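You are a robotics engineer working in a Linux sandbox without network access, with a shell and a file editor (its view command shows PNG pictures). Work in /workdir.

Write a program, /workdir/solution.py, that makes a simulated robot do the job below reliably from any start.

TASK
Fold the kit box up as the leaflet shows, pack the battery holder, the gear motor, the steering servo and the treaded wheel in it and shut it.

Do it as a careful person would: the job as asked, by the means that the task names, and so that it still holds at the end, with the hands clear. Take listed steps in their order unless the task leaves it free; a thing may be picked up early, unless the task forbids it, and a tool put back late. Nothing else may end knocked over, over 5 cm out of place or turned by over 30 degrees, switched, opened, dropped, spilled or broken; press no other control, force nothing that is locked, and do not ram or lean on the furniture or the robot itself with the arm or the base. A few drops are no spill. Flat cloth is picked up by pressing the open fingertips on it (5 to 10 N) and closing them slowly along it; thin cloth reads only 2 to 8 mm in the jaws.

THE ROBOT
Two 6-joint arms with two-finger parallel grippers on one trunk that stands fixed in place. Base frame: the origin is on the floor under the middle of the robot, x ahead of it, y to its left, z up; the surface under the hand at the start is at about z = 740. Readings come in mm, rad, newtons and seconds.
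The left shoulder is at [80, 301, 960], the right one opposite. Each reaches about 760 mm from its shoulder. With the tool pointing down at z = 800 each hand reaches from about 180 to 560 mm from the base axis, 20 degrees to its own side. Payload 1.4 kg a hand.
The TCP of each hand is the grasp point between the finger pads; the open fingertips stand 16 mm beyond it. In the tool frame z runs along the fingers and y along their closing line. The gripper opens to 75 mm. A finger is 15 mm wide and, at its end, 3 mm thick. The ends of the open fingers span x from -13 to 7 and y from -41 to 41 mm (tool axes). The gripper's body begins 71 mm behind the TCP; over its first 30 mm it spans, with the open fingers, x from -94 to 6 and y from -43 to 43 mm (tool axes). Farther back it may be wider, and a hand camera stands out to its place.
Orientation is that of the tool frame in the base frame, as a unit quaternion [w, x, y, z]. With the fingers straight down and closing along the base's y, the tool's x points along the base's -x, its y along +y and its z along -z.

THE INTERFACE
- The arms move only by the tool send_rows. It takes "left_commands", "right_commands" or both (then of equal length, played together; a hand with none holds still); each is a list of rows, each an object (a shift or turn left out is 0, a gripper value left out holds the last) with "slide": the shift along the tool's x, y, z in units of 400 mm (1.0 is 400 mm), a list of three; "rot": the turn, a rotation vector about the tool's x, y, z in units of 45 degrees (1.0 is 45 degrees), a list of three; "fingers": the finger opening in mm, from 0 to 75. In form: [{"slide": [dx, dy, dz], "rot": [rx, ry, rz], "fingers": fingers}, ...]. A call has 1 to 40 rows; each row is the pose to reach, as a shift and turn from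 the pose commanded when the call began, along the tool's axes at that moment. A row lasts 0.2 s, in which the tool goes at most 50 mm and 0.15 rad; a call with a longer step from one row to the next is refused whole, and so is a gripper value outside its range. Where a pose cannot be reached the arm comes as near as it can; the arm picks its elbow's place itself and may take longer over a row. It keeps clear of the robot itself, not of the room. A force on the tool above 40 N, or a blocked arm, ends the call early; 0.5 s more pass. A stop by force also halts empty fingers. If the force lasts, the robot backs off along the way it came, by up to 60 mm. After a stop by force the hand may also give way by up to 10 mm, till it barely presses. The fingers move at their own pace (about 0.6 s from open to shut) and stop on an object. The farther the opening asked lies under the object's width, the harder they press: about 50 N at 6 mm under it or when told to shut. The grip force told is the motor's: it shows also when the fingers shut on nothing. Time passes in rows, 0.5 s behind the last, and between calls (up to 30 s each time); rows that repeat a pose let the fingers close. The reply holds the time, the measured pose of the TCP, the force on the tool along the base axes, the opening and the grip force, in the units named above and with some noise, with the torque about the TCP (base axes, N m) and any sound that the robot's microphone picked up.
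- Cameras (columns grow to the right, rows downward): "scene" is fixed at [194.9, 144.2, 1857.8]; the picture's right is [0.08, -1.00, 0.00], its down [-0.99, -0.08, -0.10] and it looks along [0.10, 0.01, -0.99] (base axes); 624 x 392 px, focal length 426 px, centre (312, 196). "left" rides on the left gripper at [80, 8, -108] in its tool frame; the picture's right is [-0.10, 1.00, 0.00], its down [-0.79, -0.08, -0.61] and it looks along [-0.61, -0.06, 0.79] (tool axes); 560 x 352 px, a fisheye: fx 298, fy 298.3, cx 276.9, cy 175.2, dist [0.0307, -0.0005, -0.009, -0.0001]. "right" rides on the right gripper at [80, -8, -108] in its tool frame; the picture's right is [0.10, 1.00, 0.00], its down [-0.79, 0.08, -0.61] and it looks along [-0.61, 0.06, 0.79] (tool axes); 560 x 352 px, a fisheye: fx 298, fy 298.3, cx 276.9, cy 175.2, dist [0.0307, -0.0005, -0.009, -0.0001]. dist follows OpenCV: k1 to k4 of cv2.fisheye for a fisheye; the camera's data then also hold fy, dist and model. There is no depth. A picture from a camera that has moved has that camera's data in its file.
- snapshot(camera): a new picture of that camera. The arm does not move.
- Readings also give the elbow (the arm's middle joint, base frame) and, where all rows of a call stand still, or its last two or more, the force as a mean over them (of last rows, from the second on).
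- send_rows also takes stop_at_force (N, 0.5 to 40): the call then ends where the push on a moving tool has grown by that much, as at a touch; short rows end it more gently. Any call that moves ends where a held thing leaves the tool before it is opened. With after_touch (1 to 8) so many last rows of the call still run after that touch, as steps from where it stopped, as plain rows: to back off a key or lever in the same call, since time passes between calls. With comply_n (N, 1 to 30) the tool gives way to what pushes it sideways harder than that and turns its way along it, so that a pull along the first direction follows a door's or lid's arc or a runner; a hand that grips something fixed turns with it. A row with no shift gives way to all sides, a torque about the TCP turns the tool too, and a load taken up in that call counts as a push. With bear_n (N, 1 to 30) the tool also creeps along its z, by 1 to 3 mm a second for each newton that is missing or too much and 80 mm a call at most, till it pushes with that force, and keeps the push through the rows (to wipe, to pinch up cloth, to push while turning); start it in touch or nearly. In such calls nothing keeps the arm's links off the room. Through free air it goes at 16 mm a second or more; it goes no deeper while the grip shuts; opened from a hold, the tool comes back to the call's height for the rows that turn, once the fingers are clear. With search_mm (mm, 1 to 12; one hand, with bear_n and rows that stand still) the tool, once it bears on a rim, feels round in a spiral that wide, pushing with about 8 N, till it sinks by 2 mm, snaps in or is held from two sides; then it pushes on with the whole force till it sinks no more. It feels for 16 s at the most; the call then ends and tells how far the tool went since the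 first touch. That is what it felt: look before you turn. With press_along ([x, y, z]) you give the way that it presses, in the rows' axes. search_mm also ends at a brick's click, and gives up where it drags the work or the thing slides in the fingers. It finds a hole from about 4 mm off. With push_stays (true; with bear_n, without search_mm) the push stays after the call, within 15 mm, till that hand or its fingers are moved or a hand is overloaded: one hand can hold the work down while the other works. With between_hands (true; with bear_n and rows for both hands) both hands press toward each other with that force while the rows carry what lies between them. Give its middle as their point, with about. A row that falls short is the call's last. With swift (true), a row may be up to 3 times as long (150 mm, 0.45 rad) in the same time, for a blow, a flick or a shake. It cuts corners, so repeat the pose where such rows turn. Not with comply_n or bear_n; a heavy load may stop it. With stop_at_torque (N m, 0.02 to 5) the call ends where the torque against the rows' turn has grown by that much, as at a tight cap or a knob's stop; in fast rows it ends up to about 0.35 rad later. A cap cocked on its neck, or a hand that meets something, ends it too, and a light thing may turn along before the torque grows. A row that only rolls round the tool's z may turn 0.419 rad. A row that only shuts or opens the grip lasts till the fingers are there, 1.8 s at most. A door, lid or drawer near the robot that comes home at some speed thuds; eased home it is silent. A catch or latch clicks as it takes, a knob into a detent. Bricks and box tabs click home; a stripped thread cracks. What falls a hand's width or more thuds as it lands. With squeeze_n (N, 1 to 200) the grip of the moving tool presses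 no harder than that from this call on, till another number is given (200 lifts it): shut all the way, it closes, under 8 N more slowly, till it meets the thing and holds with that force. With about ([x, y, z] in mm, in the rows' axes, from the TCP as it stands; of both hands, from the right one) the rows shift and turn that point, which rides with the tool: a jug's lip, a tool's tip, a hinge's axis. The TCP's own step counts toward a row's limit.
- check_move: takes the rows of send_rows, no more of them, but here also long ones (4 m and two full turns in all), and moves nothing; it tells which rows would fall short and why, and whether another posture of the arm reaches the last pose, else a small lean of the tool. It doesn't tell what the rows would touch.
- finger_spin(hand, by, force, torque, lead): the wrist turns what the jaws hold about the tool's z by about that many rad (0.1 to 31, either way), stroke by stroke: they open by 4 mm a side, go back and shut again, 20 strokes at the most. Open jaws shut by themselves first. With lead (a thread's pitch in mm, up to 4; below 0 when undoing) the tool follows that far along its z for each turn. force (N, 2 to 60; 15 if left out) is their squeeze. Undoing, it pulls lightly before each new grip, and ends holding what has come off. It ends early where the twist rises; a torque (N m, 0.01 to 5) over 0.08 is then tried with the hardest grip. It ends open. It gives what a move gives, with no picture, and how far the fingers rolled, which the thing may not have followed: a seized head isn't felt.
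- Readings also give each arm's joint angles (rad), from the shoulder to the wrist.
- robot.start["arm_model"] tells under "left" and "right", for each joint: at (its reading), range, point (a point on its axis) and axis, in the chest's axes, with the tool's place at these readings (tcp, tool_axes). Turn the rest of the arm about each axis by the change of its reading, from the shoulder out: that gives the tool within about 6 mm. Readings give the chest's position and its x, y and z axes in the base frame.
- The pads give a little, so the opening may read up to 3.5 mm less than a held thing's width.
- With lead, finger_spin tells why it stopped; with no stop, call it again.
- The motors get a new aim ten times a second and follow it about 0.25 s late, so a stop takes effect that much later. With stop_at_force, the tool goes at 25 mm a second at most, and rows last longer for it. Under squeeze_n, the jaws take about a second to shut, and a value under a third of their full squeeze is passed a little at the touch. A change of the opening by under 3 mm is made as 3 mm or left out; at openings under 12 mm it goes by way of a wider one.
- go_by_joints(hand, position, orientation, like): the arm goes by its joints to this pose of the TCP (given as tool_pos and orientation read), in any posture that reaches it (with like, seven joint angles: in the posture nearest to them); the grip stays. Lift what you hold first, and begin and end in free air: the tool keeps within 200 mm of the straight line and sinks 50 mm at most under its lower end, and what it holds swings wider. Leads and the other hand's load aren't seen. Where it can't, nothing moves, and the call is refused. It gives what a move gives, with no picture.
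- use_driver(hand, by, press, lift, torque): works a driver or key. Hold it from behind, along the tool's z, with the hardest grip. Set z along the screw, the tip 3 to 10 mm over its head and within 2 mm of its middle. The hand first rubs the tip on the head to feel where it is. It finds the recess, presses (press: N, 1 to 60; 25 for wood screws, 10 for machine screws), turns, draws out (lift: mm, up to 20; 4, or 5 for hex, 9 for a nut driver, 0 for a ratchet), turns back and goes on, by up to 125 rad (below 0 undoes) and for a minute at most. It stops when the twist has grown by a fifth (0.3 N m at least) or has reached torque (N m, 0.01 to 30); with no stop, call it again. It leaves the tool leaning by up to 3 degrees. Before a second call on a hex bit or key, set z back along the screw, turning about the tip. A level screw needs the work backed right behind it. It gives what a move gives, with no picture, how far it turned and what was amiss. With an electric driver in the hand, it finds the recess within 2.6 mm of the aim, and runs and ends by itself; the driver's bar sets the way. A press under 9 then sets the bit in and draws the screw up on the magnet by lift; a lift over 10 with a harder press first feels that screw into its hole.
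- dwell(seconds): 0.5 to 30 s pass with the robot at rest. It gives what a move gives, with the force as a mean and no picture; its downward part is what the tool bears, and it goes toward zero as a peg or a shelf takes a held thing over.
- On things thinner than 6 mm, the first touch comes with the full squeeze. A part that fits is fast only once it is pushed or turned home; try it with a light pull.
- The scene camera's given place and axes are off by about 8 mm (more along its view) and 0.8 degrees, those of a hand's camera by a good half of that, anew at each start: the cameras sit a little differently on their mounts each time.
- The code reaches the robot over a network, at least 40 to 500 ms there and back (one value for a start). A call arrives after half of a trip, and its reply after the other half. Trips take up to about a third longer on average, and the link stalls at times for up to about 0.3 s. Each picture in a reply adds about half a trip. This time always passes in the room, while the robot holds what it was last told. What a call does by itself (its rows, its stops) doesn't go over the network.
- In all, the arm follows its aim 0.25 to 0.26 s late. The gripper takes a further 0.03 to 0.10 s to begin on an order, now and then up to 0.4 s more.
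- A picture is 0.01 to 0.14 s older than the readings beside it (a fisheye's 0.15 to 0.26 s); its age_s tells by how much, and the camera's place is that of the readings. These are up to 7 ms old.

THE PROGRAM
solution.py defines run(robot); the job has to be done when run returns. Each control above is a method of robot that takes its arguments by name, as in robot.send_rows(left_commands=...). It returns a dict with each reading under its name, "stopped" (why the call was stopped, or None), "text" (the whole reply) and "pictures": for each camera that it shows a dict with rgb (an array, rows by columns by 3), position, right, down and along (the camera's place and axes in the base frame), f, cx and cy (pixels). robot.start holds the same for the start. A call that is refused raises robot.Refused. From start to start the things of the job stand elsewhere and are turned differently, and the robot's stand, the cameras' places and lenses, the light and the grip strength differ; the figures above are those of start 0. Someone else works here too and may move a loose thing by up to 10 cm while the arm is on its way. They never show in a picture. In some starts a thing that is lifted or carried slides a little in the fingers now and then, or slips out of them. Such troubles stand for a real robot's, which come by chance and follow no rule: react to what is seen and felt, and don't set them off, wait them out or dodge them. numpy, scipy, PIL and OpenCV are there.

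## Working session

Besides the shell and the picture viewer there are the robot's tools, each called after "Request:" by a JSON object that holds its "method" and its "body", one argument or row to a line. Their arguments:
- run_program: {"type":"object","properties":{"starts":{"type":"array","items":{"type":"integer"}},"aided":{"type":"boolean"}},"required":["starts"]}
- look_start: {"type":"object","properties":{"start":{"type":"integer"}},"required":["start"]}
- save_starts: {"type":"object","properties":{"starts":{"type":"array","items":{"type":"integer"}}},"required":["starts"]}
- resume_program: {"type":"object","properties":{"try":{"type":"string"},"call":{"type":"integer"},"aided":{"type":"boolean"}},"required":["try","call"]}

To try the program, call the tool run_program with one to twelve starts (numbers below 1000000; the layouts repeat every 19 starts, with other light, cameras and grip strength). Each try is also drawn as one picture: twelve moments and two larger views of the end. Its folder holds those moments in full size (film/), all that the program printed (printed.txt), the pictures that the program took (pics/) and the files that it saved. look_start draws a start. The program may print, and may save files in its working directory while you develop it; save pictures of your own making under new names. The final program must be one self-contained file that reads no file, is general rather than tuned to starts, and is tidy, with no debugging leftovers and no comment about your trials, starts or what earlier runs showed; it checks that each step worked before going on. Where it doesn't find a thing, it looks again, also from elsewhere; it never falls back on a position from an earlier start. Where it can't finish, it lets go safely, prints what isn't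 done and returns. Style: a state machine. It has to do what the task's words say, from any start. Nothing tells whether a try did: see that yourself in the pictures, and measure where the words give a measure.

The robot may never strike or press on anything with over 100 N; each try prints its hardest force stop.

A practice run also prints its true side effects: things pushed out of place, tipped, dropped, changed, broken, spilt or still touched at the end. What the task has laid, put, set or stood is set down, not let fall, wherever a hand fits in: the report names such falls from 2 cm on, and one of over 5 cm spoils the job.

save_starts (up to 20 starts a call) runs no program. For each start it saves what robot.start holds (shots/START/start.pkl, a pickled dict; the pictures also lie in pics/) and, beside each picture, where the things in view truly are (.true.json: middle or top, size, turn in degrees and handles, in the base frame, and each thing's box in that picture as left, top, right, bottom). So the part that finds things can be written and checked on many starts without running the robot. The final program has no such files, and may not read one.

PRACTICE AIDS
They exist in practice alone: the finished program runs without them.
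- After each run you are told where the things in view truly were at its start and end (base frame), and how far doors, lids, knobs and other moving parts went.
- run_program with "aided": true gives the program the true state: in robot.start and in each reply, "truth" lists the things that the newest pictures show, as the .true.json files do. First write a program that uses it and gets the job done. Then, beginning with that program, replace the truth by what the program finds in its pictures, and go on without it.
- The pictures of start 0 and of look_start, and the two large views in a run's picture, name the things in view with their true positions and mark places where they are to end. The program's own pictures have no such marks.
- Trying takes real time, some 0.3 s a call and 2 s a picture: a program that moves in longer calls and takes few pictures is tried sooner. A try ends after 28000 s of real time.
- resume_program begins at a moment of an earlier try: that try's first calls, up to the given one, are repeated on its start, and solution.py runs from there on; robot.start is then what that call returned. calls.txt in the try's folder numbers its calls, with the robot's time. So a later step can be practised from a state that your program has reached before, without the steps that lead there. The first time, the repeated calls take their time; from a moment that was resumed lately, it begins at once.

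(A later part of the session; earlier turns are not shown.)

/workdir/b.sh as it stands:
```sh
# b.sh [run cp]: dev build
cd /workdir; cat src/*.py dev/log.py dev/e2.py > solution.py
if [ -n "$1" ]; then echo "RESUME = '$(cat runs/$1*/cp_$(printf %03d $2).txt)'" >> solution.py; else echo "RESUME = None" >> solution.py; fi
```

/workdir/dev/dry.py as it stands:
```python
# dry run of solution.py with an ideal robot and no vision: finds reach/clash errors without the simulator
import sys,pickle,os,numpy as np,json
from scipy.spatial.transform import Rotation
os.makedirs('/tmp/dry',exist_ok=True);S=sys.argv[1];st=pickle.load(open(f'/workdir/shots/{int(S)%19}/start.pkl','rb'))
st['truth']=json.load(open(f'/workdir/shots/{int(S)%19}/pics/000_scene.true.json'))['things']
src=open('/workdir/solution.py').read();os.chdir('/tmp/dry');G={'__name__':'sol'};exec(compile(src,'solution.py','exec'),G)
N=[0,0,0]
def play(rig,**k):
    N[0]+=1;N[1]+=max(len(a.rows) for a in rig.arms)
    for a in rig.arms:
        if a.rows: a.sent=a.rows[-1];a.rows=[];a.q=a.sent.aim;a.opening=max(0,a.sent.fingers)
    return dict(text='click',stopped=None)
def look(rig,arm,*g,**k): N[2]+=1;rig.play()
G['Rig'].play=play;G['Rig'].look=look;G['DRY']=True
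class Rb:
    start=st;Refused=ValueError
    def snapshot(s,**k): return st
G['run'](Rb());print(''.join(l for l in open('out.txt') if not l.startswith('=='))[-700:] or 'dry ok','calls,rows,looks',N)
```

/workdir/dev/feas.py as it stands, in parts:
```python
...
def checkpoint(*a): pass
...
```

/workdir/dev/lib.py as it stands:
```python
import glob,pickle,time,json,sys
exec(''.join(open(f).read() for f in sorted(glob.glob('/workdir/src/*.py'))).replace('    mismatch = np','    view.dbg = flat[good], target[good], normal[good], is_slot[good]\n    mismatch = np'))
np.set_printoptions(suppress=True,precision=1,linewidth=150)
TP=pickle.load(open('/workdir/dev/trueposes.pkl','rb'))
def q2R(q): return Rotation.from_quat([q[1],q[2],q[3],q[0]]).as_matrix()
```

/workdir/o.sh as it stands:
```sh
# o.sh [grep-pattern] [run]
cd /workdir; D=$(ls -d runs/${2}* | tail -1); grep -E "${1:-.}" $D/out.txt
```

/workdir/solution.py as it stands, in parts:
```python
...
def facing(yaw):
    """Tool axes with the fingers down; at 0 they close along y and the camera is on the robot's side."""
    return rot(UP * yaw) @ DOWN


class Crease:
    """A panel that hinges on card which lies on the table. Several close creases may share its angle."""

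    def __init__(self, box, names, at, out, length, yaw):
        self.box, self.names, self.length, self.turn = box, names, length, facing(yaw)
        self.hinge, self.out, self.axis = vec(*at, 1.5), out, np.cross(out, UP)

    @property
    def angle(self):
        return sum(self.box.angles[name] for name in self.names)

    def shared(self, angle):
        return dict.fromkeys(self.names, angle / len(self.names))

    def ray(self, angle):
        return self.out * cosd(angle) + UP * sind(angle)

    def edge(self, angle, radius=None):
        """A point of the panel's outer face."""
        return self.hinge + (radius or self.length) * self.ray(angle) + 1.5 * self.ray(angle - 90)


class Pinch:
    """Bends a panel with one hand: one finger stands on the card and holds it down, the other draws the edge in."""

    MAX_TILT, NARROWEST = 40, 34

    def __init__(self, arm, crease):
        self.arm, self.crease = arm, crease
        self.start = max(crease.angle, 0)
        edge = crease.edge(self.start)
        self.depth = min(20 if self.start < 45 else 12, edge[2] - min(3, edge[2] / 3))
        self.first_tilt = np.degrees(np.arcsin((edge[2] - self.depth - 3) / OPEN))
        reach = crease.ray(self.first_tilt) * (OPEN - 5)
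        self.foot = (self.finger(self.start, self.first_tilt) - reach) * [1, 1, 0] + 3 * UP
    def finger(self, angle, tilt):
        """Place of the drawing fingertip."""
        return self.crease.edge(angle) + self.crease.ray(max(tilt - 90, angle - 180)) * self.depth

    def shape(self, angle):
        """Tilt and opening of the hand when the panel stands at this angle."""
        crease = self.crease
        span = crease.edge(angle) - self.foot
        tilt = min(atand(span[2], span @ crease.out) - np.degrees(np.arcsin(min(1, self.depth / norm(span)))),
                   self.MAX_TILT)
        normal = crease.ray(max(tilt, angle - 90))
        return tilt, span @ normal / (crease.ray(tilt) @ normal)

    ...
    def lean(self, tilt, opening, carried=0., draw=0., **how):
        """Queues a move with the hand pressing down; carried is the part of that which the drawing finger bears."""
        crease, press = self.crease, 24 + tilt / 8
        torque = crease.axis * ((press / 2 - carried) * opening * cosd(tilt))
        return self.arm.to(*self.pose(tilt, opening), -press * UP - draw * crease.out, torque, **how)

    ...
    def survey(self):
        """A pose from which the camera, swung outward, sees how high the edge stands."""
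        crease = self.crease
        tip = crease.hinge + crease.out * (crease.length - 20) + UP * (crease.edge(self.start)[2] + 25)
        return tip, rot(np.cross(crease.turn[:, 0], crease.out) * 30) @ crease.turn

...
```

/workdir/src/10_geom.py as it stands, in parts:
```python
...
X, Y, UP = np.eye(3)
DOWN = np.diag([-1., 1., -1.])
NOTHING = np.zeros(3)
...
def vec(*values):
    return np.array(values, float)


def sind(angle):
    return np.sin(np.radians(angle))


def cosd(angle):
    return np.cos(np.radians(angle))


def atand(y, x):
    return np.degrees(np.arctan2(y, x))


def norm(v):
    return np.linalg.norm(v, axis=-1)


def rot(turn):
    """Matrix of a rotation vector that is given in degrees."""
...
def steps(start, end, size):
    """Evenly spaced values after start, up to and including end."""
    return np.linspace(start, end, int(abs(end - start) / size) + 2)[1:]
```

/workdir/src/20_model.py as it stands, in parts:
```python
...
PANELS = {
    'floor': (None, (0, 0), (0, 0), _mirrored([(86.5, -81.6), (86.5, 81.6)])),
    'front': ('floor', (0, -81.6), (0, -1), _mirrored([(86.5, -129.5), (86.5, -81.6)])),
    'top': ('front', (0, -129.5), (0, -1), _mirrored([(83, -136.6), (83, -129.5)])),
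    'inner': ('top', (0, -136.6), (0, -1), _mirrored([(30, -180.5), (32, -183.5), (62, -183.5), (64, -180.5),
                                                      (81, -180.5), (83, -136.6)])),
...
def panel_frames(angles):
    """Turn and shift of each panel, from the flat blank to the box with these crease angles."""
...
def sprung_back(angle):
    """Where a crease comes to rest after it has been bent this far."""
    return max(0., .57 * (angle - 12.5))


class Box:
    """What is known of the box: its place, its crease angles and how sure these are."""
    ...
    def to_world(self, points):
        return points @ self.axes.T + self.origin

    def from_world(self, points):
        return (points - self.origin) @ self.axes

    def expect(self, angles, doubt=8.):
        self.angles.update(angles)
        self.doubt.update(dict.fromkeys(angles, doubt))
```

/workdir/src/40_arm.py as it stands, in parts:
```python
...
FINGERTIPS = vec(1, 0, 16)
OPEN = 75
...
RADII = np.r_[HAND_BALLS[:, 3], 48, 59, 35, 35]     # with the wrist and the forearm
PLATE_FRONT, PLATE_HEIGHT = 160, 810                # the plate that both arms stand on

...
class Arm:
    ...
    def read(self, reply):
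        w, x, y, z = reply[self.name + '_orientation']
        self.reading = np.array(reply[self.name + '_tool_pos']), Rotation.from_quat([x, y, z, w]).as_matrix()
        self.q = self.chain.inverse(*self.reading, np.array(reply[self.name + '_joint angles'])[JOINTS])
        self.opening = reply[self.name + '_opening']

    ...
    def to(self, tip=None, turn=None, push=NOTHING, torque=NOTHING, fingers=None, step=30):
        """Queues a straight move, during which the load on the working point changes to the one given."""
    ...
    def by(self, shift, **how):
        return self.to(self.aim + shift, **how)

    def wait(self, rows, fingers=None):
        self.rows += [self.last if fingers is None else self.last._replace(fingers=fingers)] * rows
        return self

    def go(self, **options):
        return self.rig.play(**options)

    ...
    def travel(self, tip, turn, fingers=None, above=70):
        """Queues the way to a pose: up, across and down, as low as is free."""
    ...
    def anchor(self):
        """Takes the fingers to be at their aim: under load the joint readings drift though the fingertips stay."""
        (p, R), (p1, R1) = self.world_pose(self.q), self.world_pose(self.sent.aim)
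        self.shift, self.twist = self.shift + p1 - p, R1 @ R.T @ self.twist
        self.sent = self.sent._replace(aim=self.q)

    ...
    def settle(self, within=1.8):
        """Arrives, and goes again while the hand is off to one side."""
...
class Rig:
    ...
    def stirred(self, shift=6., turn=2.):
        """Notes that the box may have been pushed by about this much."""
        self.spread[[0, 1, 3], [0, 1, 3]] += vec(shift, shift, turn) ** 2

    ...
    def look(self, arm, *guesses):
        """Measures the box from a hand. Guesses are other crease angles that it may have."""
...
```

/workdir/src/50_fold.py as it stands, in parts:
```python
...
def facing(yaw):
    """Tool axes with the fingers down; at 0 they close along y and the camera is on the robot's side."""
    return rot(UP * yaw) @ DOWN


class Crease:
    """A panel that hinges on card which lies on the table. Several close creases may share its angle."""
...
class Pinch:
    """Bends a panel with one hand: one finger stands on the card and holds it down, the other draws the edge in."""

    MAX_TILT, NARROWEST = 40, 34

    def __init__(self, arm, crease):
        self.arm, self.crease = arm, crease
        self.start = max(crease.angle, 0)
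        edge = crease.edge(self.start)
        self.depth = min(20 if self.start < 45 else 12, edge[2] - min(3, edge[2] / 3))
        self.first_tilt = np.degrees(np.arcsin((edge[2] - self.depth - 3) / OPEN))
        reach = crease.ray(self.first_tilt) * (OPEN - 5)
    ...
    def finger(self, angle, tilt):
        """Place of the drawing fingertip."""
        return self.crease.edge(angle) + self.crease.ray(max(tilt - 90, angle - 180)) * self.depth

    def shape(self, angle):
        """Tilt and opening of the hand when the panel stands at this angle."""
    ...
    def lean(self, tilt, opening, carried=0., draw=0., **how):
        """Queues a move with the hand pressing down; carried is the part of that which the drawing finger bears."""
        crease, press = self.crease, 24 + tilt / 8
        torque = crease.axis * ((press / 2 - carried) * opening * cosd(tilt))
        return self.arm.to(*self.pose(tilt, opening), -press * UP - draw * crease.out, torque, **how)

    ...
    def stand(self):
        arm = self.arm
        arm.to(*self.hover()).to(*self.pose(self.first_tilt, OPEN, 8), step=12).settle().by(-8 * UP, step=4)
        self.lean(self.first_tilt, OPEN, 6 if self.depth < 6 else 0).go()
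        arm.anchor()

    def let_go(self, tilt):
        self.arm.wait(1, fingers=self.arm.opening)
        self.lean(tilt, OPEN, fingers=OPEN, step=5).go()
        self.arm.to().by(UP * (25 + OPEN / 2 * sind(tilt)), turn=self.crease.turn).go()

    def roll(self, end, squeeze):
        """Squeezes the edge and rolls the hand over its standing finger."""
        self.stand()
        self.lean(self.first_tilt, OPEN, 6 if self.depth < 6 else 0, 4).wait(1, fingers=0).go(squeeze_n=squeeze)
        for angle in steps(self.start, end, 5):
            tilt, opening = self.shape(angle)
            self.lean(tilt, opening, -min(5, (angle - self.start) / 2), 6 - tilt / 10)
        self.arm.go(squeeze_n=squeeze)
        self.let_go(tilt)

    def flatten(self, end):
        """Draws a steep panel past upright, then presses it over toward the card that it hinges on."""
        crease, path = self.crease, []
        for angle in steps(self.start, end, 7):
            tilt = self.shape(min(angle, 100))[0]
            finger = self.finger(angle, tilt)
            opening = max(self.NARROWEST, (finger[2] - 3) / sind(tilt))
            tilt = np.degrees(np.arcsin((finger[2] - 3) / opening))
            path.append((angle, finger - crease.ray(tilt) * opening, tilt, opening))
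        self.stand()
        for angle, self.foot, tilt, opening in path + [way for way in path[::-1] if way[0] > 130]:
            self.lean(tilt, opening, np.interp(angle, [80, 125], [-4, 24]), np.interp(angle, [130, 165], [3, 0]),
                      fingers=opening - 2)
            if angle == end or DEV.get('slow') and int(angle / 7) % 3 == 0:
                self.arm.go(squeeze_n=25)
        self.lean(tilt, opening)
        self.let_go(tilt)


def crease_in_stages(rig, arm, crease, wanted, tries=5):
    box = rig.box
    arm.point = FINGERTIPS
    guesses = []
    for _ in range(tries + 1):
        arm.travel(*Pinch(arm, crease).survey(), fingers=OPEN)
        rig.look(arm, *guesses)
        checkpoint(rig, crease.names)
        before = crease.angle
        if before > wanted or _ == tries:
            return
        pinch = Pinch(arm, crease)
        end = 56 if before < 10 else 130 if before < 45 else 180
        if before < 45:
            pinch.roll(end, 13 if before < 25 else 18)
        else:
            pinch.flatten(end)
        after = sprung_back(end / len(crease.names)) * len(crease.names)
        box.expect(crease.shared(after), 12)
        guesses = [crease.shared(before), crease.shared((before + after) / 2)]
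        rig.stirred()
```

```bash
cd /workdir && sh o.sh '^[^#]'
```

```text
L3 r crease_in_stages 146/0.99/9428 d4,3,-3 r1,-2,2 boxerr-2,-1,0
== CP 3 ['side+']
*7 r roll 89,-20,22 e-3,-2,-4 r0,1,0 F-4,1,-24 o59/8 s+=56
*8 r let_go 94,-20,25 e1,-2,-2 r0,0,-0 F0,0,-24 o73 box=355,-131,741,-9,0 s+=25
L11 r crease_in_stages 153/1.00/10328 d3,2,-7 r0,0,0 boxerr-2,-3,1 s+ 26~2(25)
== CP 11 ['side+']
*16 r roll 68,-20,10 e-5,-5,-8 r-1,1,-0 F-3,2,-28 o14/10 be+=-7 fe+=-7 s+=140
*17 r let_go 88,-20,27 e0,-5,-3 r-1,0,-1 F1,0,-24 o73 be+=0 fe+=0 s+=71
*18 r let_go 88,-20,76 e-1,-1,0 r0,0,-0 F3,2,1 o75 box=352,-131,742,-10,0
L20 r crease_in_stages 230/0.94/12895 d1,2,-7 r1,0,0 boxerr-2,-2,0 s+ 71~3(71)
== CP 20 ['side+']
*23 r flatten 72,-20,21 e-3,-3,-2 r0,1,-0 F-3,1,-26 o62 s+=93
*24 r flatten 58,-20,20 e2,-4,-6 r0,2,0 F-10,2,-24 o49 s+=111
*25 r flatten 48,-20,16 e3,-3,-5 r0,1,0 F-10,2,-27 o36 box=348,-129,741,-10,0 s+=127
*26 r flatten 41,-20,11 e12,-1,-1 r0,-2,-0 F-5,3,-19 o32 be+=-2 fe+=-2 s+=135
*27 r flatten 35,-20,5 e25,1,2 r0,-6,0 F-1,1,-24 o33/5 be+=-7 fe+=-7 s+=138
*28 r flatten 34,-20,3 e32,3,3 r0,-7,1 F-1,1,-23 o33/4 be+=-3 fe+=-3 s+=135
*30 r flatten 35,-20,5 e28,1,1 r1,-5,1 F-7,2,-21 o33/3 s+=126
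*31 r flatten 41,-20,11 e12,2,-1 r2,0,1 F-9,1,-22 o32 box=341,-125,741,-10,0 s+=123
*32 r flatten 48,-20,16 e3,0,-6 r1,2,1 F-8,2,-24 o36 s+=120
*33 r let_go 62,-20,27 e6,2,-1 r1,-1,-0 F-3,1,-21 o73 s+=77
*34 r let_go 62,-20,76 e-1,-1,-2 r0,0,0 F4,2,-0 o75 box=339,-126,742,-11,0
L36 r crease_in_stages 211/0.85/13739 d4,1,-5 r0,2,1 boxerr2,-6,0 s+ 89~7(77)
== CP 36 ['side+']
L38 r crease_in_stages 149/1.00/6098 d3,-1,2 r0,0,-0 boxerr0,-5,0 s+ 83~4(77)
== CP 38 ['side-']
   ! send_rows ["right hand out of reach, approached as far as the arm can: row 4 (row 4: the arm would meet the robot's body; short by 12.0 mm and 0.035 rad)"]
Traceback (most recent call last):
<run_path>.Trouble: a move was cut short
```

```bash
cd /workdir
python3 - <<'E'
import re
s=open('src/50_fold.py').read()
a=s.index('    def flatten');b=s.index('def crease_in_stages')
s=s[:a].rstrip()+'\n\n\n'+s[b:]
s=s.replace("MAX_TILT, NARROWEST = 40, 34","MAX_TILT = 40")
s=s.replace("""        end = 56 if before < 10 else 130 if before < 45 else 180
        if before < 45:
            pinch.roll(end, 13 if before < 25 else 18)
        else:
            pinch.flatten(end)
""","""        end = 56 if before < 10 else 130 if before < 45 else 165
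        pinch.roll(end, 13 if before < 20 else 18)
""")
open('src/50_fold.py','w').write(s)
s=open('src/40_arm.py').read()
s=s.replace("PLATE_FRONT, PLATE_HEIGHT = 160, 810","PLATE_FRONT, PLATE_HEIGHT = 170, 810")
open('src/40_arm.py','w').write(s)
E
cat > dev/e2.py <<'E'
def drag(rig, arm, at, shift, turn, press=10):
    box = rig.box
    arm.travel(vec(*at, 20), facing(45), fingers=OPEN).by(-17 * UP, step=6).to(push=-press * UP).go()
    arm.by(shift, turn=facing(45 + turn), push=-press * UP + shift / norm(shift) * press * .45, step=8).wait(1).go()
    arm.to().by(UP * 60).go()
    box.origin = box.to_world(shift + vec(*at, 0) - rot(UP * turn) @ vec(*at, 0)); box.yaw += turn; rig.stirred(15, 5)
def main(robot, rig):
    L, R = rig.arms; box = rig.box
    crease_in_stages(rig, R, Crease(box, ['side+'], (86.5, -20), X, 47.5, 90), 85, 1)
    drag(rig, R, (-20, 0), X * 40, 8)
    crease_in_stages(rig, R, Crease(box, ['side-'], (-86.5, -50), -X, 47.5, 90), 85, 3)
E
sh b.sh 031 20; python3 dev/dry.py 3
```

```text
dry ok calls,rows,looks [33, 291, 6]
```

Request:
{"method": "resume_program", "body": {
  "try": "031_start3",
  "call": 20,
  "aided": true
}}

```text
start 3: the program ran to its end; ended at 66 s after 6 calls; force stops 0; side effects: kit box right side is still touched; picture: runs/032_start3/film.png
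truly, at the start (base frame, mm): kit box middle [357.0, -132.0, 741.0], turned -9.0 degrees; battery holder middle [438.0, -417.0, 749.0], turned 53.0 degrees; kit box inside top [357.0, -130.0, 743.0], turned -9.0 degrees; gear motor middle [441.0, 262.0, 749.0], turned -70.0 degrees; steering servo middle [284.0, 199.0, 749.0], turned -140.0 degrees; treaded wheel middle [612.0, -343.0, 749.0], turned 178.0 degrees; kit box left lid wing middle [291.0, 91.0, 741.0], turned to 0.0 degrees (shut 90.0, open 0.0); kit box left back ear middle [265.0, -11.0, 741.0], turned to 0.0 degrees (shut 90.0, open 0.0); kit box lid middle [390.0, 72.0, 741.0], turned to 0.0 degrees (shut 90.0, open 0.0); kit box back wall middle [374.0, -27.0, 741.0], turned to -0.0 degrees (shut 90.0, open 0.0); kit box lid flap middle [405.0, 167.0, 741.0], turned to 0.0 degrees (shut 90.0, open 0.0); kit box left side middle [248.0, -114.0, 741.0], turned to 0.0 degrees (shut 90.0, open 0.0); kit box right lid wing middle [489.0, 59.0, 741.0], turned to 0.0 degrees (shut 90.0, open 0.0); kit box right back ear middle [483.0, -45.0, 741.0], turned to 0.0 degrees (shut 90.0, open 0.0); kit box right side middle [466.0, -149.0, 741.0], turned to 0.0 degrees (shut 90.0, open 0.0); kit box left front ear middle [231.0, -220.0, 741.0], turned to -0.0 degrees (shut 90.0, open 0.0)
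truly, at the end (base frame, mm): kit box middle [340.0, -129.0, 742.0], turned -11.0 degrees; battery holder middle [438.0, -417.0, 749.0], turned 53.0 degrees; kit box inside top [341.0, -128.0, 743.0], turned -11.0 degrees; gear motor middle [441.0, 262.0, 749.0], turned -70.0 degrees; steering servo middle [284.0, 199.0, 749.0], turned -140.0 degrees; treaded wheel middle [612.0, -343.0, 749.0], turned 178.0 degrees; kit box right side middle [415.0, -144.0, 764.0], turned to 115.8 degrees (shut 90.0, open 0.0); kit box right front ear middle [394.0, -250.0, 764.0], turned to -0.9 degrees (shut 90.0, open 0.0); kit box front wall middle [320.0, -233.0, 743.0], turned to 0.1 degrees (shut 90.0, open 0.0); kit box right back ear middle [436.0, -41.0, 763.0], turned to -0.9 degrees (shut 90.0, open 0.0); kit box wall top middle [314.0, -260.0, 743.0], turned to -0.0 degrees (shut 90.0, open 0.0); kit box back wall middle [361.0, -26.0, 742.0], turned to 0.4 degrees (shut 90.0, open 0.0); kit box inner wall middle [309.0, -286.0, 743.0], turned to -0.0 degrees (shut 90.0, open 0.0); kit box left side middle [232.0, -108.0, 742.0], turned to 0.2 degrees (shut 90.0, open 0.0); kit box left front ear middle [211.0, -213.0, 743.0], turned to 0.0 degrees (shut 90.0, open 0.0); kit box left back ear middle [253.0, -5.0, 742.0], turned to 0.8 degrees (shut 90.0, open 0.0)
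truly, parts that move: kit box left lid wing turns from 90 (shut) to 0 (open) degrees: 0 at the start, 0 to 0 on the way, 0 at the end; kit box left back ear turns from 90 (shut) to 0 (open) degrees: 0 at the start, 0 to 0.8 on the way, 0.8 at the end; kit box lid turns from 90 (shut) to 0 (open) degrees: 0 at the start, 0 to 0 on the way, 0 at the end; kit box back wall turns from 90 (shut) to 0 (open) degrees: -0 at the start, -0 to 0.4 on the way, 0.4 at the end; kit box lid flap turns from 90 (shut) to 0 (open) degrees: 0 at the start, 0 to 0 on the way, 0 at the end; kit box left side turns from 90 (shut) to 0 (open) degrees: 0 at the start, 0 to 0.2 on the way, 0.2 at the end; kit box right lid wing turns from 90 (shut) to 0 (open) degrees: 0 at the start, 0 to 0 on the way, 0 at the end; kit box right back ear turns from 90 (shut) to 0 (open) degrees: 0 at the start, -7.4 to 0.3 on the way, -0.9 at the end
```

```bash
cd /workdir && sh o.sh '^[^#]|drag'
```

```text
L22 r crease_in_stages 219/0.85/13809 d0,-1,-1 r0,0,-0 boxerr-2,-2,0
== CP 22 ['side+']
*25 r stand 78,-20,19 e-7,-3,-9 r0,2,-0 F1,1,-28 o74 box=349,-130,741,-10,0
   ! send_rows ['stopped in row 2 (right hand): the held thing left the tool; the commanded pose is now the measured one']
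*26 r roll 82,-19,9 e0,0,0 r0,0,0 F-1,1,-1 o3/18 box=340,-130,742,-11,0 s+=116
Traceback (most recent call last):
<run_path>.Trouble: a move was cut short
```

```bash
cd /workdir && sh o.sh '^.(4|5|6|7|12|13|14|15|16|21|22) ' 031; sh o.sh '^.(23|24) '
```

```text
#4 r stand 102,-20,9 e0,0,-1 r0,0,0 F-1,1,-0 o75 
#5 r stand 102,-20,2 e-1,0,-7 r0,0,-0 F-1,-1,-24 o75 
#6 r roll 102,-20,2 e-4,0,-1 r0,1,0 F-2,-1,-26 o73/8 
*7 r roll 89,-20,22 e-3,-2,-4 r0,1,0 F-4,1,-24 o59/8 s+=56
#12 r stand 97,-20,11 e1,-2,-1 r0,0,-0 F0,0,-1 o75 
#13 r stand 97,-20,11 e-1,-1,-3 r0,0,-0 F1,1,0 o75 
#14 r stand 97,-20,3 e0,1,-7 r0,0,-0 F-1,0,-24 o75 
#15 r roll 97,-20,3 e-4,-1,-2 r0,1,-0 F-2,1,-26 o72/14 
*16 r roll 68,-20,10 e-5,-5,-8 r-1,1,-0 F-3,2,-28 o14/10 be+=-7 fe+=-7 s+=140
#21 r stand 79,-20,26 e-2,0,-1 r0,0,0 F-1,-1,-2 o75 
#22 r stand 79,-20,18 e-7,-1,-9 r0,1,0 F0,1,-26 o74 
#23 r stand 78,-20,27 e-2,-1,-1 r0,0,0 F0,0,-1 o75 
#24 r stand 78,-20,27 e1,1,0 r0,0,-0 F0,1,-0 o75 
```

```bash
cd /workdir && python3 - <<'E'
s=open('src/50_fold.py').read()
a=s.index('    def roll');b=s.index('def crease_in_stages')
s=s[:a]+'''    def roll(self, end, squeeze):
        """Squeezes the edge and rolls the hand over its standing finger."""
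        self.stand()
        ahead = 10 if self.start < 35 else 3
        self.lean(self.first_tilt, OPEN, 6 if self.depth < 6 else 0, 4).wait(1, OPEN - 5 - ahead).go(squeeze_n=squeeze)
        for angle in steps(self.start, end, 5):
            tilt, opening = self.shape(angle)
            carried = np.interp(angle, [self.start, self.start + 10, 100, 150], [0, -5, -3, 12])
            self.lean(tilt, opening, carried, 6 - tilt / 10, fingers=max(12, opening - ahead))
            if DEV.get('slow') and int(angle / 5) % 3 == 0:
                self.arm.go(squeeze_n=squeeze)
        self.arm.go(squeeze_n=squeeze)
        self.let_go(tilt)


'''+s[b:]
open('src/50_fold.py','w').write(s)
E
sh b.sh 031 20; python3 dev/dry.py 3
```

```text
dry ok calls,rows,looks [33, 291, 6]
```

Request:
{"method": "resume_program", "body": {
  "try": "031_start3",
  "call": 20,
  "aided": true
}}

```text
start 3: the program ran to its end; ended at 119 s after 27 calls; force stops 0; side effects: kit box left side is still touched; picture: runs/033_start3/film.png
truly, at the start (base frame, mm): kit box middle [357.0, -132.0, 741.0], turned -9.0 degrees; battery holder middle [438.0, -417.0, 749.0], turned 53.0 degrees; kit box inside top [357.0, -130.0, 743.0], turned -9.0 degrees; gear motor middle [441.0, 262.0, 749.0], turned -70.0 degrees; steering servo middle [284.0, 199.0, 749.0], turned -140.0 degrees; treaded wheel middle [612.0, -343.0, 749.0], turned 178.0 degrees; kit box left lid wing middle [291.0, 91.0, 741.0], turned to 0.0 degrees (shut 90.0, open 0.0); kit box left back ear middle [265.0, -11.0, 741.0], turned to 0.0 degrees (shut 90.0, open 0.0); kit box lid middle [390.0, 72.0, 741.0], turned to 0.0 degrees (shut 90.0, open 0.0); kit box back wall middle [374.0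, -27.0, 741.0], turned to -0.0 degrees (shut 90.0, open 0.0); kit box lid flap middle [405.0, 167.0, 741.0], turned to 0.0 degrees (shut 90.0, open 0.0); kit box left side middle [248.0, -114.0, 741.0], turned to 0.0 degrees (shut 90.0, open 0.0); kit box right lid wing middle [489.0, 59.0, 741.0], turned to 0.0 degrees (shut 90.0, open 0.0); kit box right back ear middle [483.0, -45.0, 741.0], turned to 0.0 degrees (shut 90.0, open 0.0); kit box right side middle [466.0, -149.0, 741.0], turned to 0.0 degrees (shut 90.0, open 0.0); kit box left front ear middle [231.0, -220.0, 741.0], turned to -0.0 degrees (shut 90.0, open 0.0)
truly, at the end (base frame, mm): kit box middle [382.0, -139.0, 741.0], turned -7.0 degrees; battery holder middle [438.0, -417.0, 749.0], turned 53.0 degrees; kit box inside top [382.0, -137.0, 743.0], turned -7.0 degrees; gear motor middle [441.0, 262.0, 749.0], turned -70.0 degrees; steering servo middle [284.0, 199.0, 749.0], turned -140.0 degrees; treaded wheel middle [612.0, -343.0, 749.0], turned 178.0 degrees; kit box left side middle [308.0, -129.0, 763.0], turned to 118.8 degrees (shut 90.0, open 0.0); kit box left front ear middle [294.0, -236.0, 763.0], turned to 0.2 degrees (shut 90.0, open 0.0); kit box front wall middle [369.0, -244.0, 742.0], turned to 0.0 degrees (shut 90.0, open 0.0); kit box wall top middle [365.0, -271.0, 742.0], turned to 0.0 degrees (shut 90.0, open 0.0); kit box inner wall middle [362.0, -298.0, 742.0], turned to 0.0 degrees (shut 90.0, open 0.0); kit box left back ear middle [321.0, -25.0, 762.0], turned to 0.2 degrees (shut 90.0, open 0.0); kit box right side middle [472.0, -150.0, 765.0], turned to 81.6 degrees (shut 90.0, open 0.0); kit box right front ear middle [464.0, -257.0, 764.0], turned to -11.4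 degrees (shut 90.0, open 0.0); kit box back wall middle [396.0, -34.0, 742.0], turned to 0.0 degrees (shut 90.0, open 0.0); kit box right back ear middle [490.0, -47.0, 764.0], turned to -11.6 degrees (shut 90.0, open 0.0)
truly, parts that move: kit box left lid wing turns from 90 (shut) to 0 (open) degrees: 0 at the start, 0 to 0 on the way, 0 at the end; kit box left back ear turns from 90 (shut) to 0 (open) degrees: 0 at the start, 0 to 0.2 on the way, 0.2 at the end; kit box lid turns from 90 (shut) to 0 (open) degrees: 0 at the start, 0 to 0 on the way, 0 at the end; kit box back wall turns from 90 (shut) to 0 (open) degrees: -0 at the start, -0 to -0 on the way, 0 at the end; kit box lid flap turns from 90 (shut) to 0 (open) degrees: 0 at the start, 0 to 0 on the way, 0 at the end; kit box left side turns from 90 (shut) to 0 (open) degrees: 0 at the start, 0 to 118.8 on the way, 118.8 at the end; kit box right lid wing turns from 90 (shut) to 0 (open) degrees: 0 at the start, 0 to 0 on the way, 0 at the end; kit box right back ear turns from 90 (shut) to 0 (open) degrees: 0 at the start, -32.7 to 0.3 on the way, -11.6 at the end
```

```bash
cd /workdir && sh o.sh '^[^#]|drag'
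```

```text
L22 r crease_in_stages 216/0.84/13816 d0,-1,-1 r0,0,-0 boxerr-2,-1,0
== CP 22 ['side+']
*25 r roll 78,-20,19 e-7,-3,-6 r-1,1,-0 F-3,0,-28 o66 s+=84
*26 r roll 50,-20,7 e4,-3,3 r-1,-1,-1 F-1,0,-26 o14/8 be+=-33 fe+=-32 s+=150
*27 r let_go 76,-20,23 e1,-2,-0 r0,-1,-1 F-1,0,-23 o73 be+=-12 fe+=-11 s+=82
*28 r let_go 76,-20,68 e-1,-2,0 r0,0,-0 F3,2,-1 o75 box=350,-131,742,-10,0
L30 r crease_in_stages 203/0.83/13730 d-3,-2,-9 r0,1,-0 boxerr-3,-2,0 s+ 81~7(82)
== CP 30 ['side+']
#31 r drag -20,0,3 e0,0,-5 r0,0,0 F0,1,-7 o75 
*32 r drag 20,0,3 e7,1,-6 r0,-1,1 F5,1,-6 o75/1 box=382,-135,741,-6,0
#33 r drag 20,0,63 e0,-4,-1 r0,0,0 F2,0,1 o75 
L35 r crease_in_stages 163/1.00/8688 d10,-5,5 r0,0,4 boxerr-1,-5,-0 s+ 83~3(82)
== CP 35 ['side-']
*38 r roll -102,-50,1 e2,0,0 r0,0,0 F4,0,-25 o68/15 box=380,-134,741,-6,0
*39 r roll -89,-50,22 e1,0,-3 r1,0,0 F4,1,-28 o58/8 s-=55
*40 r let_go -94,-50,25 e-1,1,-2 r1,0,-0 F-1,-1,-26 o73 s-=24
L43 r crease_in_stages 159/0.97/8538 d-1,1,-1 r0,1,1 boxerr-1,-6,-0 s- 25~2(24)
== CP 43 ['side-']
   ! send_rows ['stops so far: 1', 'stopped in row 22 (right hand): the arm was blocked; the commanded pose is now the measured one']
*47 r roll -79,-55,20 e0,0,0 r0,0,0 F0,0,-1 o11/1 box=382,-139,741,-7,0 s-=118
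Traceback (most recent call last):
<run_path>.Trouble: a move was cut short
```

```bash
cd /workdir
cat > src/50_fold.py <<'E'
# ---------------------------------------------------------------- creasing

def facing(yaw):
    """Tool axes with the fingers down; at 0 they close along y and the camera is on the robot's side."""
    return rot(UP * yaw) @ DOWN


class Crease:
    """A panel that hinges on card which lies on the table. Several close creases may share its angle."""

    def __init__(self, box, names, at, out, length, yaw):
        self.box, self.names, self.length, self.turn = box, names, length, facing(yaw)
        self.hinge, self.out, self.axis = vec(*at, 1.5), out, np.cross(out, UP)

    @property
    def angle(self):
        return sum(self.box.angles[name] for name in self.names)

    def shared(self, angle):
        return dict.fromkeys(self.names, angle / len(self.names))

    def ray(self, angle):
        return self.out * cosd(angle) + UP * sind(angle)

    def edge(self, angle, radius=None):
        """A point of the panel's outer face."""
        return self.hinge + (radius or self.length) * self.ray(angle) + 1.5 * self.ray(angle - 90)


class Pinch:
    """Bends a panel with one hand: one finger stands on the card and holds it down, the other draws the edge in.

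    The hand rolls over its standing finger so that the edge never has to slip on the other finger's pad.
    """

    def __init__(self, arm, crease, most_tilt):
        self.arm, self.crease, self.most_tilt = arm, crease, most_tilt
        self.start = max(crease.angle, 0)
        height = crease.edge(self.start)[2]
        self.depth = deepest = height - min(2, height / 3)
        for _ in range(4):
            self.first_tilt = np.degrees(np.arcsin((height - self.depth - 3) / OPEN))
            reach = crease.ray(self.first_tilt) * (OPEN - 5)
            self.foot = (self.finger(self.start, self.first_tilt) - reach) * [1, 1, 0] + 3 * UP
            self.depth = min(deepest, max(10, crease.length - norm(self.foot - crease.hinge) * sind(most_tilt - 2)))

    def finger(self, angle, tilt):
        """Place of the drawing fingertip."""
        return self.crease.edge(angle) + self.crease.ray(max(tilt - 90, angle - 180)) * self.depth

    def shape(self, angle):
        """Tilt and opening of the hand when the panel stands at this angle."""
        out = self.crease.out
        span = self.crease.edge(angle) - self.foot
        tilt = atand(span[2], span @ out) - np.degrees(np.arcsin(min(1, self.depth / norm(span))))
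        span = self.finger(angle, tilt if norm(span) > self.depth * 1.2 else 0) - self.foot
        return atand(span[2], span @ out), norm(span)

    def pose(self, tilt, opening, lift=0):
        crease = self.crease
        return self.foot + crease.ray(tilt) * opening / 2 + UP * lift, rot(crease.axis * tilt) @ crease.turn

    def lean(self, tilt, opening, carried=0., draw=0., **how):
        """Queues a move with the hand pressing down; carried is the part of that which the drawing finger bears."""
        crease, press = self.crease, 24 + tilt / 10
        torque = crease.axis * ((press / 2 - carried) * opening * cosd(tilt))
        return self.arm.to(*self.pose(tilt, opening), -press * UP - draw * crease.out, torque, **how)

    def survey(self):
        """A pose from which the camera, swung outward, sees how high the edge stands."""
        crease = self.crease
        tip = crease.hinge + crease.out * (crease.length - 20) + UP * (crease.edge(self.start)[2] + 25)
        return tip, rot(np.cross(crease.turn[:, 0], crease.out) * 30) @ crease.turn

    def bend(self, limit):
        """Bends the panel as far as the hand may tilt, and tells how far that is."""
        arm, tilt, reached = self.arm, self.first_tilt, self.start
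        on_table, ahead = 6 * (self.depth < 6), 10 if self.start < 35 else 3
        squeeze = 13 if self.start < 20 else 18
        arm.to(*self.pose(tilt, OPEN, self.depth + 18)).to(*self.pose(tilt, OPEN, 8), step=12).settle().by(-8 * UP, step=4)
        self.lean(tilt, OPEN, on_table).go()
        arm.anchor()
        self.lean(tilt, OPEN, on_table, 4).wait(1, OPEN - 5 - ahead).go(squeeze_n=squeeze)
        for angle in steps(self.start, limit, 5):
            if self.shape(angle)[0] > self.most_tilt + 1:
                break
            reached, (tilt, opening) = angle, self.shape(angle)
            carried = np.interp(angle, [self.start, self.start + 10, 105, 150], [0, -5, -3, 10])
            self.lean(tilt, opening, carried, 5, fingers=max(12, opening - ahead))
            if DEV.get('slow') and int(angle / 5) % 3 == 0:
                self.arm.go(squeeze_n=squeeze)
        arm.go(squeeze_n=squeeze)
        arm.wait(1, fingers=arm.opening)
        self.lean(tilt, OPEN, fingers=OPEN, step=5).go()
        arm.to().by(UP * (25 + OPEN / 2 * sind(tilt)), turn=self.crease.turn).go()
        return reached


def crease_in_stages(rig, arm, crease, wanted, tries=5, most_tilt=40, limit=155):
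    box = rig.box
    arm.point = FINGERTIPS
    guesses = []
    for _ in range(tries + 1):
        arm.travel(*Pinch(arm, crease, most_tilt).survey(), fingers=OPEN)
        rig.look(arm, *guesses)
        checkpoint(rig, crease.names)
        before = crease.angle
        if before > wanted or _ == tries:
            return
        end = Pinch(arm, crease, most_tilt).bend(limit)
        after = sprung_back(end / len(crease.names)) * len(crease.names)
        box.expect(crease.shared(after), 12)
        guesses = [crease.shared(before), crease.shared((before + after) / 2)]
        rig.stirred()


E
cat > /tmp/t.py <<'E'
exec(open('/workdir/dev/lib.py').read())
for T in (40,30):
  for a in (0,25,47,70):
    b=Box();b.angles['side+']=a;p=Pinch(None,Crease(b,['side+'],(86.5,0),X,47.5,90),T)
    print(T,a,'foot %.0f depth %.0f t0 %.0f'%(86.5-p.foot[0],p.depth,p.first_tilt),*['%d:%.0f/%.0f'%(x,*p.shape(x)) for x in range(a,160,15)])
E
python3 /tmp/t.py
```

```text
40 0 foot 22 depth 0 t0 -2 0:-2/70 15:8/69 30:18/68 45:29/65 60:39/61 75:51/57 90:63/52 105:75/46 120:90/40 135:107/35 150:127/30
40 25 foot 27 depth 18 t0 -1 25:-1/70 40:8/67 55:18/63 70:27/59 85:36/53 100:45/46 115:54/39 130:64/31 145:75/23
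40 47 foot 34 depth 26 t0 5 47:5/70 62:12/65 77:20/59 92:26/51 107:32/42 122:35/31 137:35/24 152:31/19
40 70 foot 43 depth 21 t0 17 70:19/71 85:25/64 100:30/54 115:35/44 130:36/34 145:34/27
30 0 foot 22 depth 0 t0 -2 0:-2/70 15:8/69 30:18/68 45:29/65 60:39/61 75:51/57 90:63/52 105:75/46 120:90/40 135:107/35 150:127/30
30 25 foot 27 depth 18 t0 -1 25:-1/70 40:8/67 55:18/63 70:27/59 85:36/53 100:45/46 115:54/39 130:64/31 145:75/23
30 47 foot 36 depth 31 t0 1 47:1/70 62:8/65 77:15/58 92:20/50 107:25/40 122:26/31 137:24/27 152:20/23
30 70 foot 45 depth 26 t0 13 70:14/71 85:19/63 100:24/53 115:26/42 130:26/36 145:23/31
```

```bash
cd /workdir && tail -2 runs/033_start3/calls.txt | cut -c1-150; cat > dev/e2.py <<'E'
def park(arm):
    s = 1 if arm.name == 'left' else -1
    arm.travel(arm.box.from_world(vec(280, 400 * s, 900)), facing(0)).go()
def main(robot, rig):
    L, R = rig.arms; box = rig.box
    crease_in_stages(rig, R, Crease(box, ['side-'], (-86.5, -50), -X, 47.5, 90), 75, 3, 36)
    park(R)
    crease_in_stages(rig, L, Crease(box, ['wing+'], (82.5, 220), X, 38.7, -90), 90, 4, 40, 178)
E
sh b.sh 033 43; python3 dev/dry.py 3
```

```text
46 113.1 s send_rows
47 118.7 s send_rows
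dry ok calls,rows,looks [31, 278, 6]
```

Request:
{"method": "resume_program", "body": {
  "try": "033_start3",
  "call": 43,
  "aided": true
}}

```text
start 3: the program ran to its end; ended at 206 s after 42 calls; force stops 1, the hardest at 69 N; side effects: kit box lid is still touched; picture: runs/034_start3/film.png
truly, at the start (base frame, mm): kit box middle [357.0, -132.0, 741.0], turned -9.0 degrees; battery holder middle [438.0, -417.0, 749.0], turned 53.0 degrees; kit box inside top [357.0, -130.0, 743.0], turned -9.0 degrees; gear motor middle [441.0, 262.0, 749.0], turned -70.0 degrees; steering servo middle [284.0, 199.0, 749.0], turned -140.0 degrees; treaded wheel middle [612.0, -343.0, 749.0], turned 178.0 degrees; kit box left lid wing middle [291.0, 91.0, 741.0], turned to 0.0 degrees (shut 90.0, open 0.0); kit box left back ear middle [265.0, -11.0, 741.0], turned to 0.0 degrees (shut 90.0, open 0.0); kit box lid middle [390.0, 72.0, 741.0], turned to 0.0 degrees (shut 90.0, open 0.0); kit box back wall middle [374.0, -27.0, 741.0], turned to -0.0 degrees (shut 90.0, open 0.0); kit box lid flap middle [405.0, 167.0, 741.0], turned to 0.0 degrees (shut 90.0, open 0.0); kit box left side middle [248.0, -114.0, 741.0], turned to 0.0 degrees (shut 90.0, open 0.0); kit box right lid wing middle [489.0, 59.0, 741.0], turned to 0.0 degrees (shut 90.0, open 0.0); kit box right back ear middle [483.0, -45.0, 741.0], turned to 0.0 degrees (shut 90.0, open 0.0); kit box right side middle [466.0, -149.0, 741.0], turned to 0.0 degrees (shut 90.0, open 0.0); kit box left front ear middle [231.0, -220.0, 741.0], turned to -0.0 degrees (shut 90.0, open 0.0)
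truly, at the end (base frame, mm): kit box middle [420.0, -134.0, 742.0], turned -5.0 degrees; battery holder middle [438.0, -417.0, 749.0], turned 53.0 degrees; kit box inside top [420.0, -132.0, 743.0], turned -5.0 degrees; gear motor middle [441.0, 262.0, 749.0], turned -70.0 degrees; steering servo middle [284.0, 199.0, 749.0], turned -140.0 degrees; treaded wheel middle [612.0, -343.0, 749.0], turned 178.0 degrees; kit box lid middle [438.0, 72.0, 741.0], turned to 0.0 degrees (shut 90.0, open 0.0); kit box right lid wing middle [516.0, 68.0, 759.0], turned to 104.1 degrees (shut 90.0, open 0.0); kit box lid flap middle [447.0, 167.0, 742.0], turned to 0.2 degrees (shut 90.0, open 0.0); kit box back wall middle [429.0, -28.0, 742.0], turned to -0.1 degrees (shut 90.0, open 0.0); kit box left lid wing middle [339.0, 84.0, 742.0], turned to 0.0 degrees (shut 90.0, open 0.0); kit box right back ear middle [524.0, -38.0, 764.0], turned to -11.6 degrees (shut 90.0, open 0.0); kit box left back ear middle [337.0, -21.0, 765.0], turned to 0.4 degrees (shut 90.0, open 0.0); kit box leaflet middle [665.0, 14.0, 873.0], turned -73.0 degrees; kit box left front ear middle [318.0, -232.0, 765.0], turned to 0.4 degrees (shut 90.0, open 0.0); kit box right side middle [509.0, -142.0, 765.0], turned to 81.6 degrees (shut 90.0, open 0.0)
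truly, parts that move: kit box left lid wing turns from 90 (shut) to 0 (open) degrees: 0 at the start, 0 to 0 on the way, 0 at the end; kit box left back ear turns from 90 (shut) to 0 (open) degrees: 0 at the start, -12.2 to 0.4 on the way, 0.4 at the end; kit box lid turns from 90 (shut) to 0 (open) degrees: 0 at the start, 0 to 0 on the way, 0 at the end; kit box back wall turns from 90 (shut) to 0 (open) degrees: -0 at the start, -0.1 to -0 on the way, -0.1 at the end; kit box lid flap turns from 90 (shut) to 0 (open) degrees: 0 at the start, 0 to 0.2 on the way, 0.2 at the end; kit box left side turns from 90 (shut) to 0 (open) degrees: 0 at the start, 0 to 142.7 on the way, 75.2 at the end; kit box right lid wing turns from 90 (shut) to 0 (open) degrees: 0 at the start, 0 to 172 on the way, 104.1 at the end; kit box right back ear turns from 90 (shut) to 0 (open) degrees: 0 at the start, -32.7 to 0.3 on the way, -11.6 at the end
```

```bash
cd /workdir && sh o.sh '^[^#]|drag'
```

```text
L45 r crease_in_stages 157/0.95/8346 d0,-1,-0 r0,0,-0 boxerr-1,-5,-0
== CP 45 ['side-']
*49 r bend -81,-50,18 e10,1,-7 r1,-2,1 F7,2,-28 o42 s-=99
*50 r bend -90,-50,25 e4,2,-3 r1,-1,0 F-2,0,-26 o73 s-=49
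L53 r crease_in_stages 149/0.90/8644 d-3,0,-2 r0,1,1 boxerr0,-5,-0 s- 50~2(49)
== CP 53 ['side-']
*56 r bend -88,-50,6 e5,0,-1 r0,-1,-0 F3,0,-26 o68 s-=52
*57 r bend -60,-50,7 e2,0,1 r1,-1,-0 F2,0,-25 o17/7 be-=-12 fe-=-12 s-=143
*58 r bend -85,-50,19 e5,2,-2 r1,-1,-0 F-1,0,-27 o74 be-=0 fe-=0 s-=75
L61 r crease_in_stages 196/0.75/8808 d-4,-1,-2 r1,0,0 boxerr2,-5,-0 s- 77~2(75)
== CP 61 ['side-']
L64 l crease_in_stages 134/0.96/14157 d9,3,-2 r4,3,1 boxerr-2,-5,-0
== CP 64 ['wing+']
*68 l bend 73,220,21 e-12,-2,-6 r0,2,-0 F-5,2,-24 o55/7 w+=76
*69 l bend 80,220,27 e-10,2,-6 r1,2,-0 F2,2,-25 o74 w+=36
L72 l crease_in_stages 129/0.94/12744 d-1,-1,-8 r0,0,1 boxerr-4,-3,-0 w+ 37~2(36)
== CP 72 ['wing+']
*74 l bend 83,220,5 e-2,0,-7 r0,1,0 F1,0,-24 o75 w+=34
*76 l bend 53,220,3 e-4,2,-1 r2,0,0 F-1,1,-25 o19/21 w+=172
*77 l bend 83,220,5 e-40,5,3 r4,7,0 F10,2,-28 o74 box=393,-134,742,-6,0
*78 l bend 83,220,32 e-1,2,-2 r0,0,0 F3,-1,0 o75 box=418,-134,742,-5,0 w+=102
*79 l crease_in_stages 101,220,67 e1,0,-2 r0,0,0 F-1,0,-1 o75 w+=98
L80 l crease_in_stages 61/0.54/12888 d-31,-6,-6 r1,1,-1 boxerr21,-2,0 w+ 66~12(98)
== CP 80 ['wing+']
*84 l bend 45,220,3 e-5,1,2 r2,0,0 F-2,1,-26 o17/3 w+=172
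   ! send_rows ['stops so far: 1, the hardest at 69 N', 'stopped in row 4 (left hand): the force on the tool passed its limit at 69 N (the readings are from after the stop); the commanded pose is now the measured on
*85 l bend 39,220,12 e0,0,0 r0,0,0 F-2,1,-4 o46 box=420,-134,742,-5,0 w+=104
Traceback (most recent call last):
<run_path>.Trouble: a move was cut short
```

```bash
cd /workdir
python3 - <<'E'
s=open('src/50_fold.py').read()
a=s.index("        for angle in steps(self.start, limit, 5):");b=s.index('def crease_in_stages')
s=s[:a]+'''        for angle in steps(self.start, limit, 5):
            if self.shape(angle)[0] > self.most_tilt + 1:
                break
            reached = angle
            self.roll_to(angle, 5, ahead)
        arm.go(squeeze_n=squeeze)
        for angle in steps(reached, min(reached - 10, 100), 15):
            tilt = self.roll_to(angle, 0, -2)
        self.lean(tilt, OPEN, fingers=OPEN, step=5).go()
        arm.to().by(UP * (25 + OPEN / 2 * sind(tilt)), turn=self.crease.turn).go()
        return reached

    def roll_to(self, angle, draw, ahead):
        tilt, opening = self.shape(angle)
        carried = np.interp(angle, [self.start, self.start + 10, 105, 150], [0, -5, -3, 10 if draw else 0])
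        self.lean(tilt, opening, carried, draw, fingers=max(12, opening - ahead))
        return tilt


'''+s[b:]
s+='''def hold_down(rig, arm, at, turn, press, bias=NOTHING):
    """Sets the open fingers on flat card and leaves them pressing on it."""
    arm.point = FINGERTIPS
    arm.travel(vec(*at, 14), turn, fingers=OPEN).settle(4).by(-11 * UP, step=6).to(push=bias - press * UP).go()


def lift_off(arm):
    arm.to().by(70 * UP).go()


def turn_ear(rig, arm, name, yaw, end=148):
    """Sweeps an ear inward with the shut fingers, so far that it springs back to a little under square."""
    box, turn = rig.box, facing(yaw)
    _, (x, y), (_, way), _ = PANELS[name]
    touch = vec(np.sign(x) * 131.8, y + way * 36, 0)
    arm.point = vec(-7, 0, 1)

    def beside(angle):
        R, t = panel_frames({**box.angles, name: angle})[name]
        return R @ touch + t - R[:, 2] * [1, 1, 0] * norm((R[:, 2] @ turn)[:2] * [15, 8])

    start = min(box.angles[name], 0) - 20
    arm.travel(beside(start) + 25 * UP, turn, fingers=0, above=85).settle(4).by(-25 * UP)
    for angle in steps(start, end, 14):
        arm.to(beside(angle))
    arm.wait(1).go()
    arm.to(beside(end - 30) + 8 * UP).by(35 * UP).go()
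    box.expect({name: sprung_back(end)})


# The inner fingertip's way (y, z), the hand's tilt, its opening, and its push (y, z).
FRONT_ROLL = [(-150, 30, 40, 0, 4, 3), (-125, 55, 42, 20, 6, 3), (-90, 70, 45, 45, 9, 0), (-52, 68, 45, 46, 12, -2),
              (-45, 50, 25, 42, 10, -7), (-52, 28, 3, 31, 5, -7), (-72, 16, 0, 10, 4, -2)]


def roll_front(rig, arm):
    """Scoops the front panels up, rolls them over the ears between both fingers and pinches the tabs home."""
    box = rig.box
    R, t = panel_frames(box.angles)['inner']
    edge = (R @ vec(0, -180.5, 0) + t)[1]
    arm.point = FINGERTIPS
    arm.travel(vec(-8, edge - 12, 9), rot(X * 40) @ facing(0), fingers=0).settle(4).to(vec(-8, edge + 12, 7), push=2 * Y, step=9).go()
    for y, z, tilt, opening, *push in FRONT_ROLL:
        turn = rot(X * tilt) @ facing(0)
        arm.to(vec(-8, y, z) - turn[:, 1] * opening / 2, turn, vec(0, *push), fingers=opening, step=6)
        if DEV.get('slow'):
            arm.go(squeeze_n=30)
    reply = arm.wait(2, fingers=0).go(squeeze_n=30)
    arm.wait(2, fingers=30).go()
    arm.to().by(60 * UP).go()


'''
open('src/50_fold.py','w').write(s)
E
cat > dev/e2.py <<'E'
def park(arm):
    s = 1 if arm.name == 'left' else -1
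    arm.travel(arm.box.from_world(vec(280, 400 * s, 900)), facing(0)).go()
LEANING = rot(X * -33) @ facing(-90)
def main(robot, rig):
    if 'DRY' in globals(): pass
    L, R = rig.arms; box = rig.box
    L.travel(vec(0, 190, 100), facing(-90), OPEN); rig.look(L)
    hold_down(rig, L, (0, 210), LEANING, 10)
    for n in '-+': turn_ear(rig, R, 'front ear' + n, 90)
    lift_off(L)
    crease_in_stages(rig, R, Crease(box, ['top', 'inner'], (-8, -132.5), -Y, 48, 0), 30, 2, 40, 110)
    hold_down(rig, L, (0, 20), LEANING, 25, -4 * Y)
    checkpoint(rig, 'front')
    DEV['slow'] = 1
    roll_front(rig, R)
    lift_off(L)
    checkpoint(rig, 'rolled')
E
sh b.sh 034 61; python3 dev/dry.py 3
```

```text
dry ok calls,rows,looks [40, 289, 4]
```

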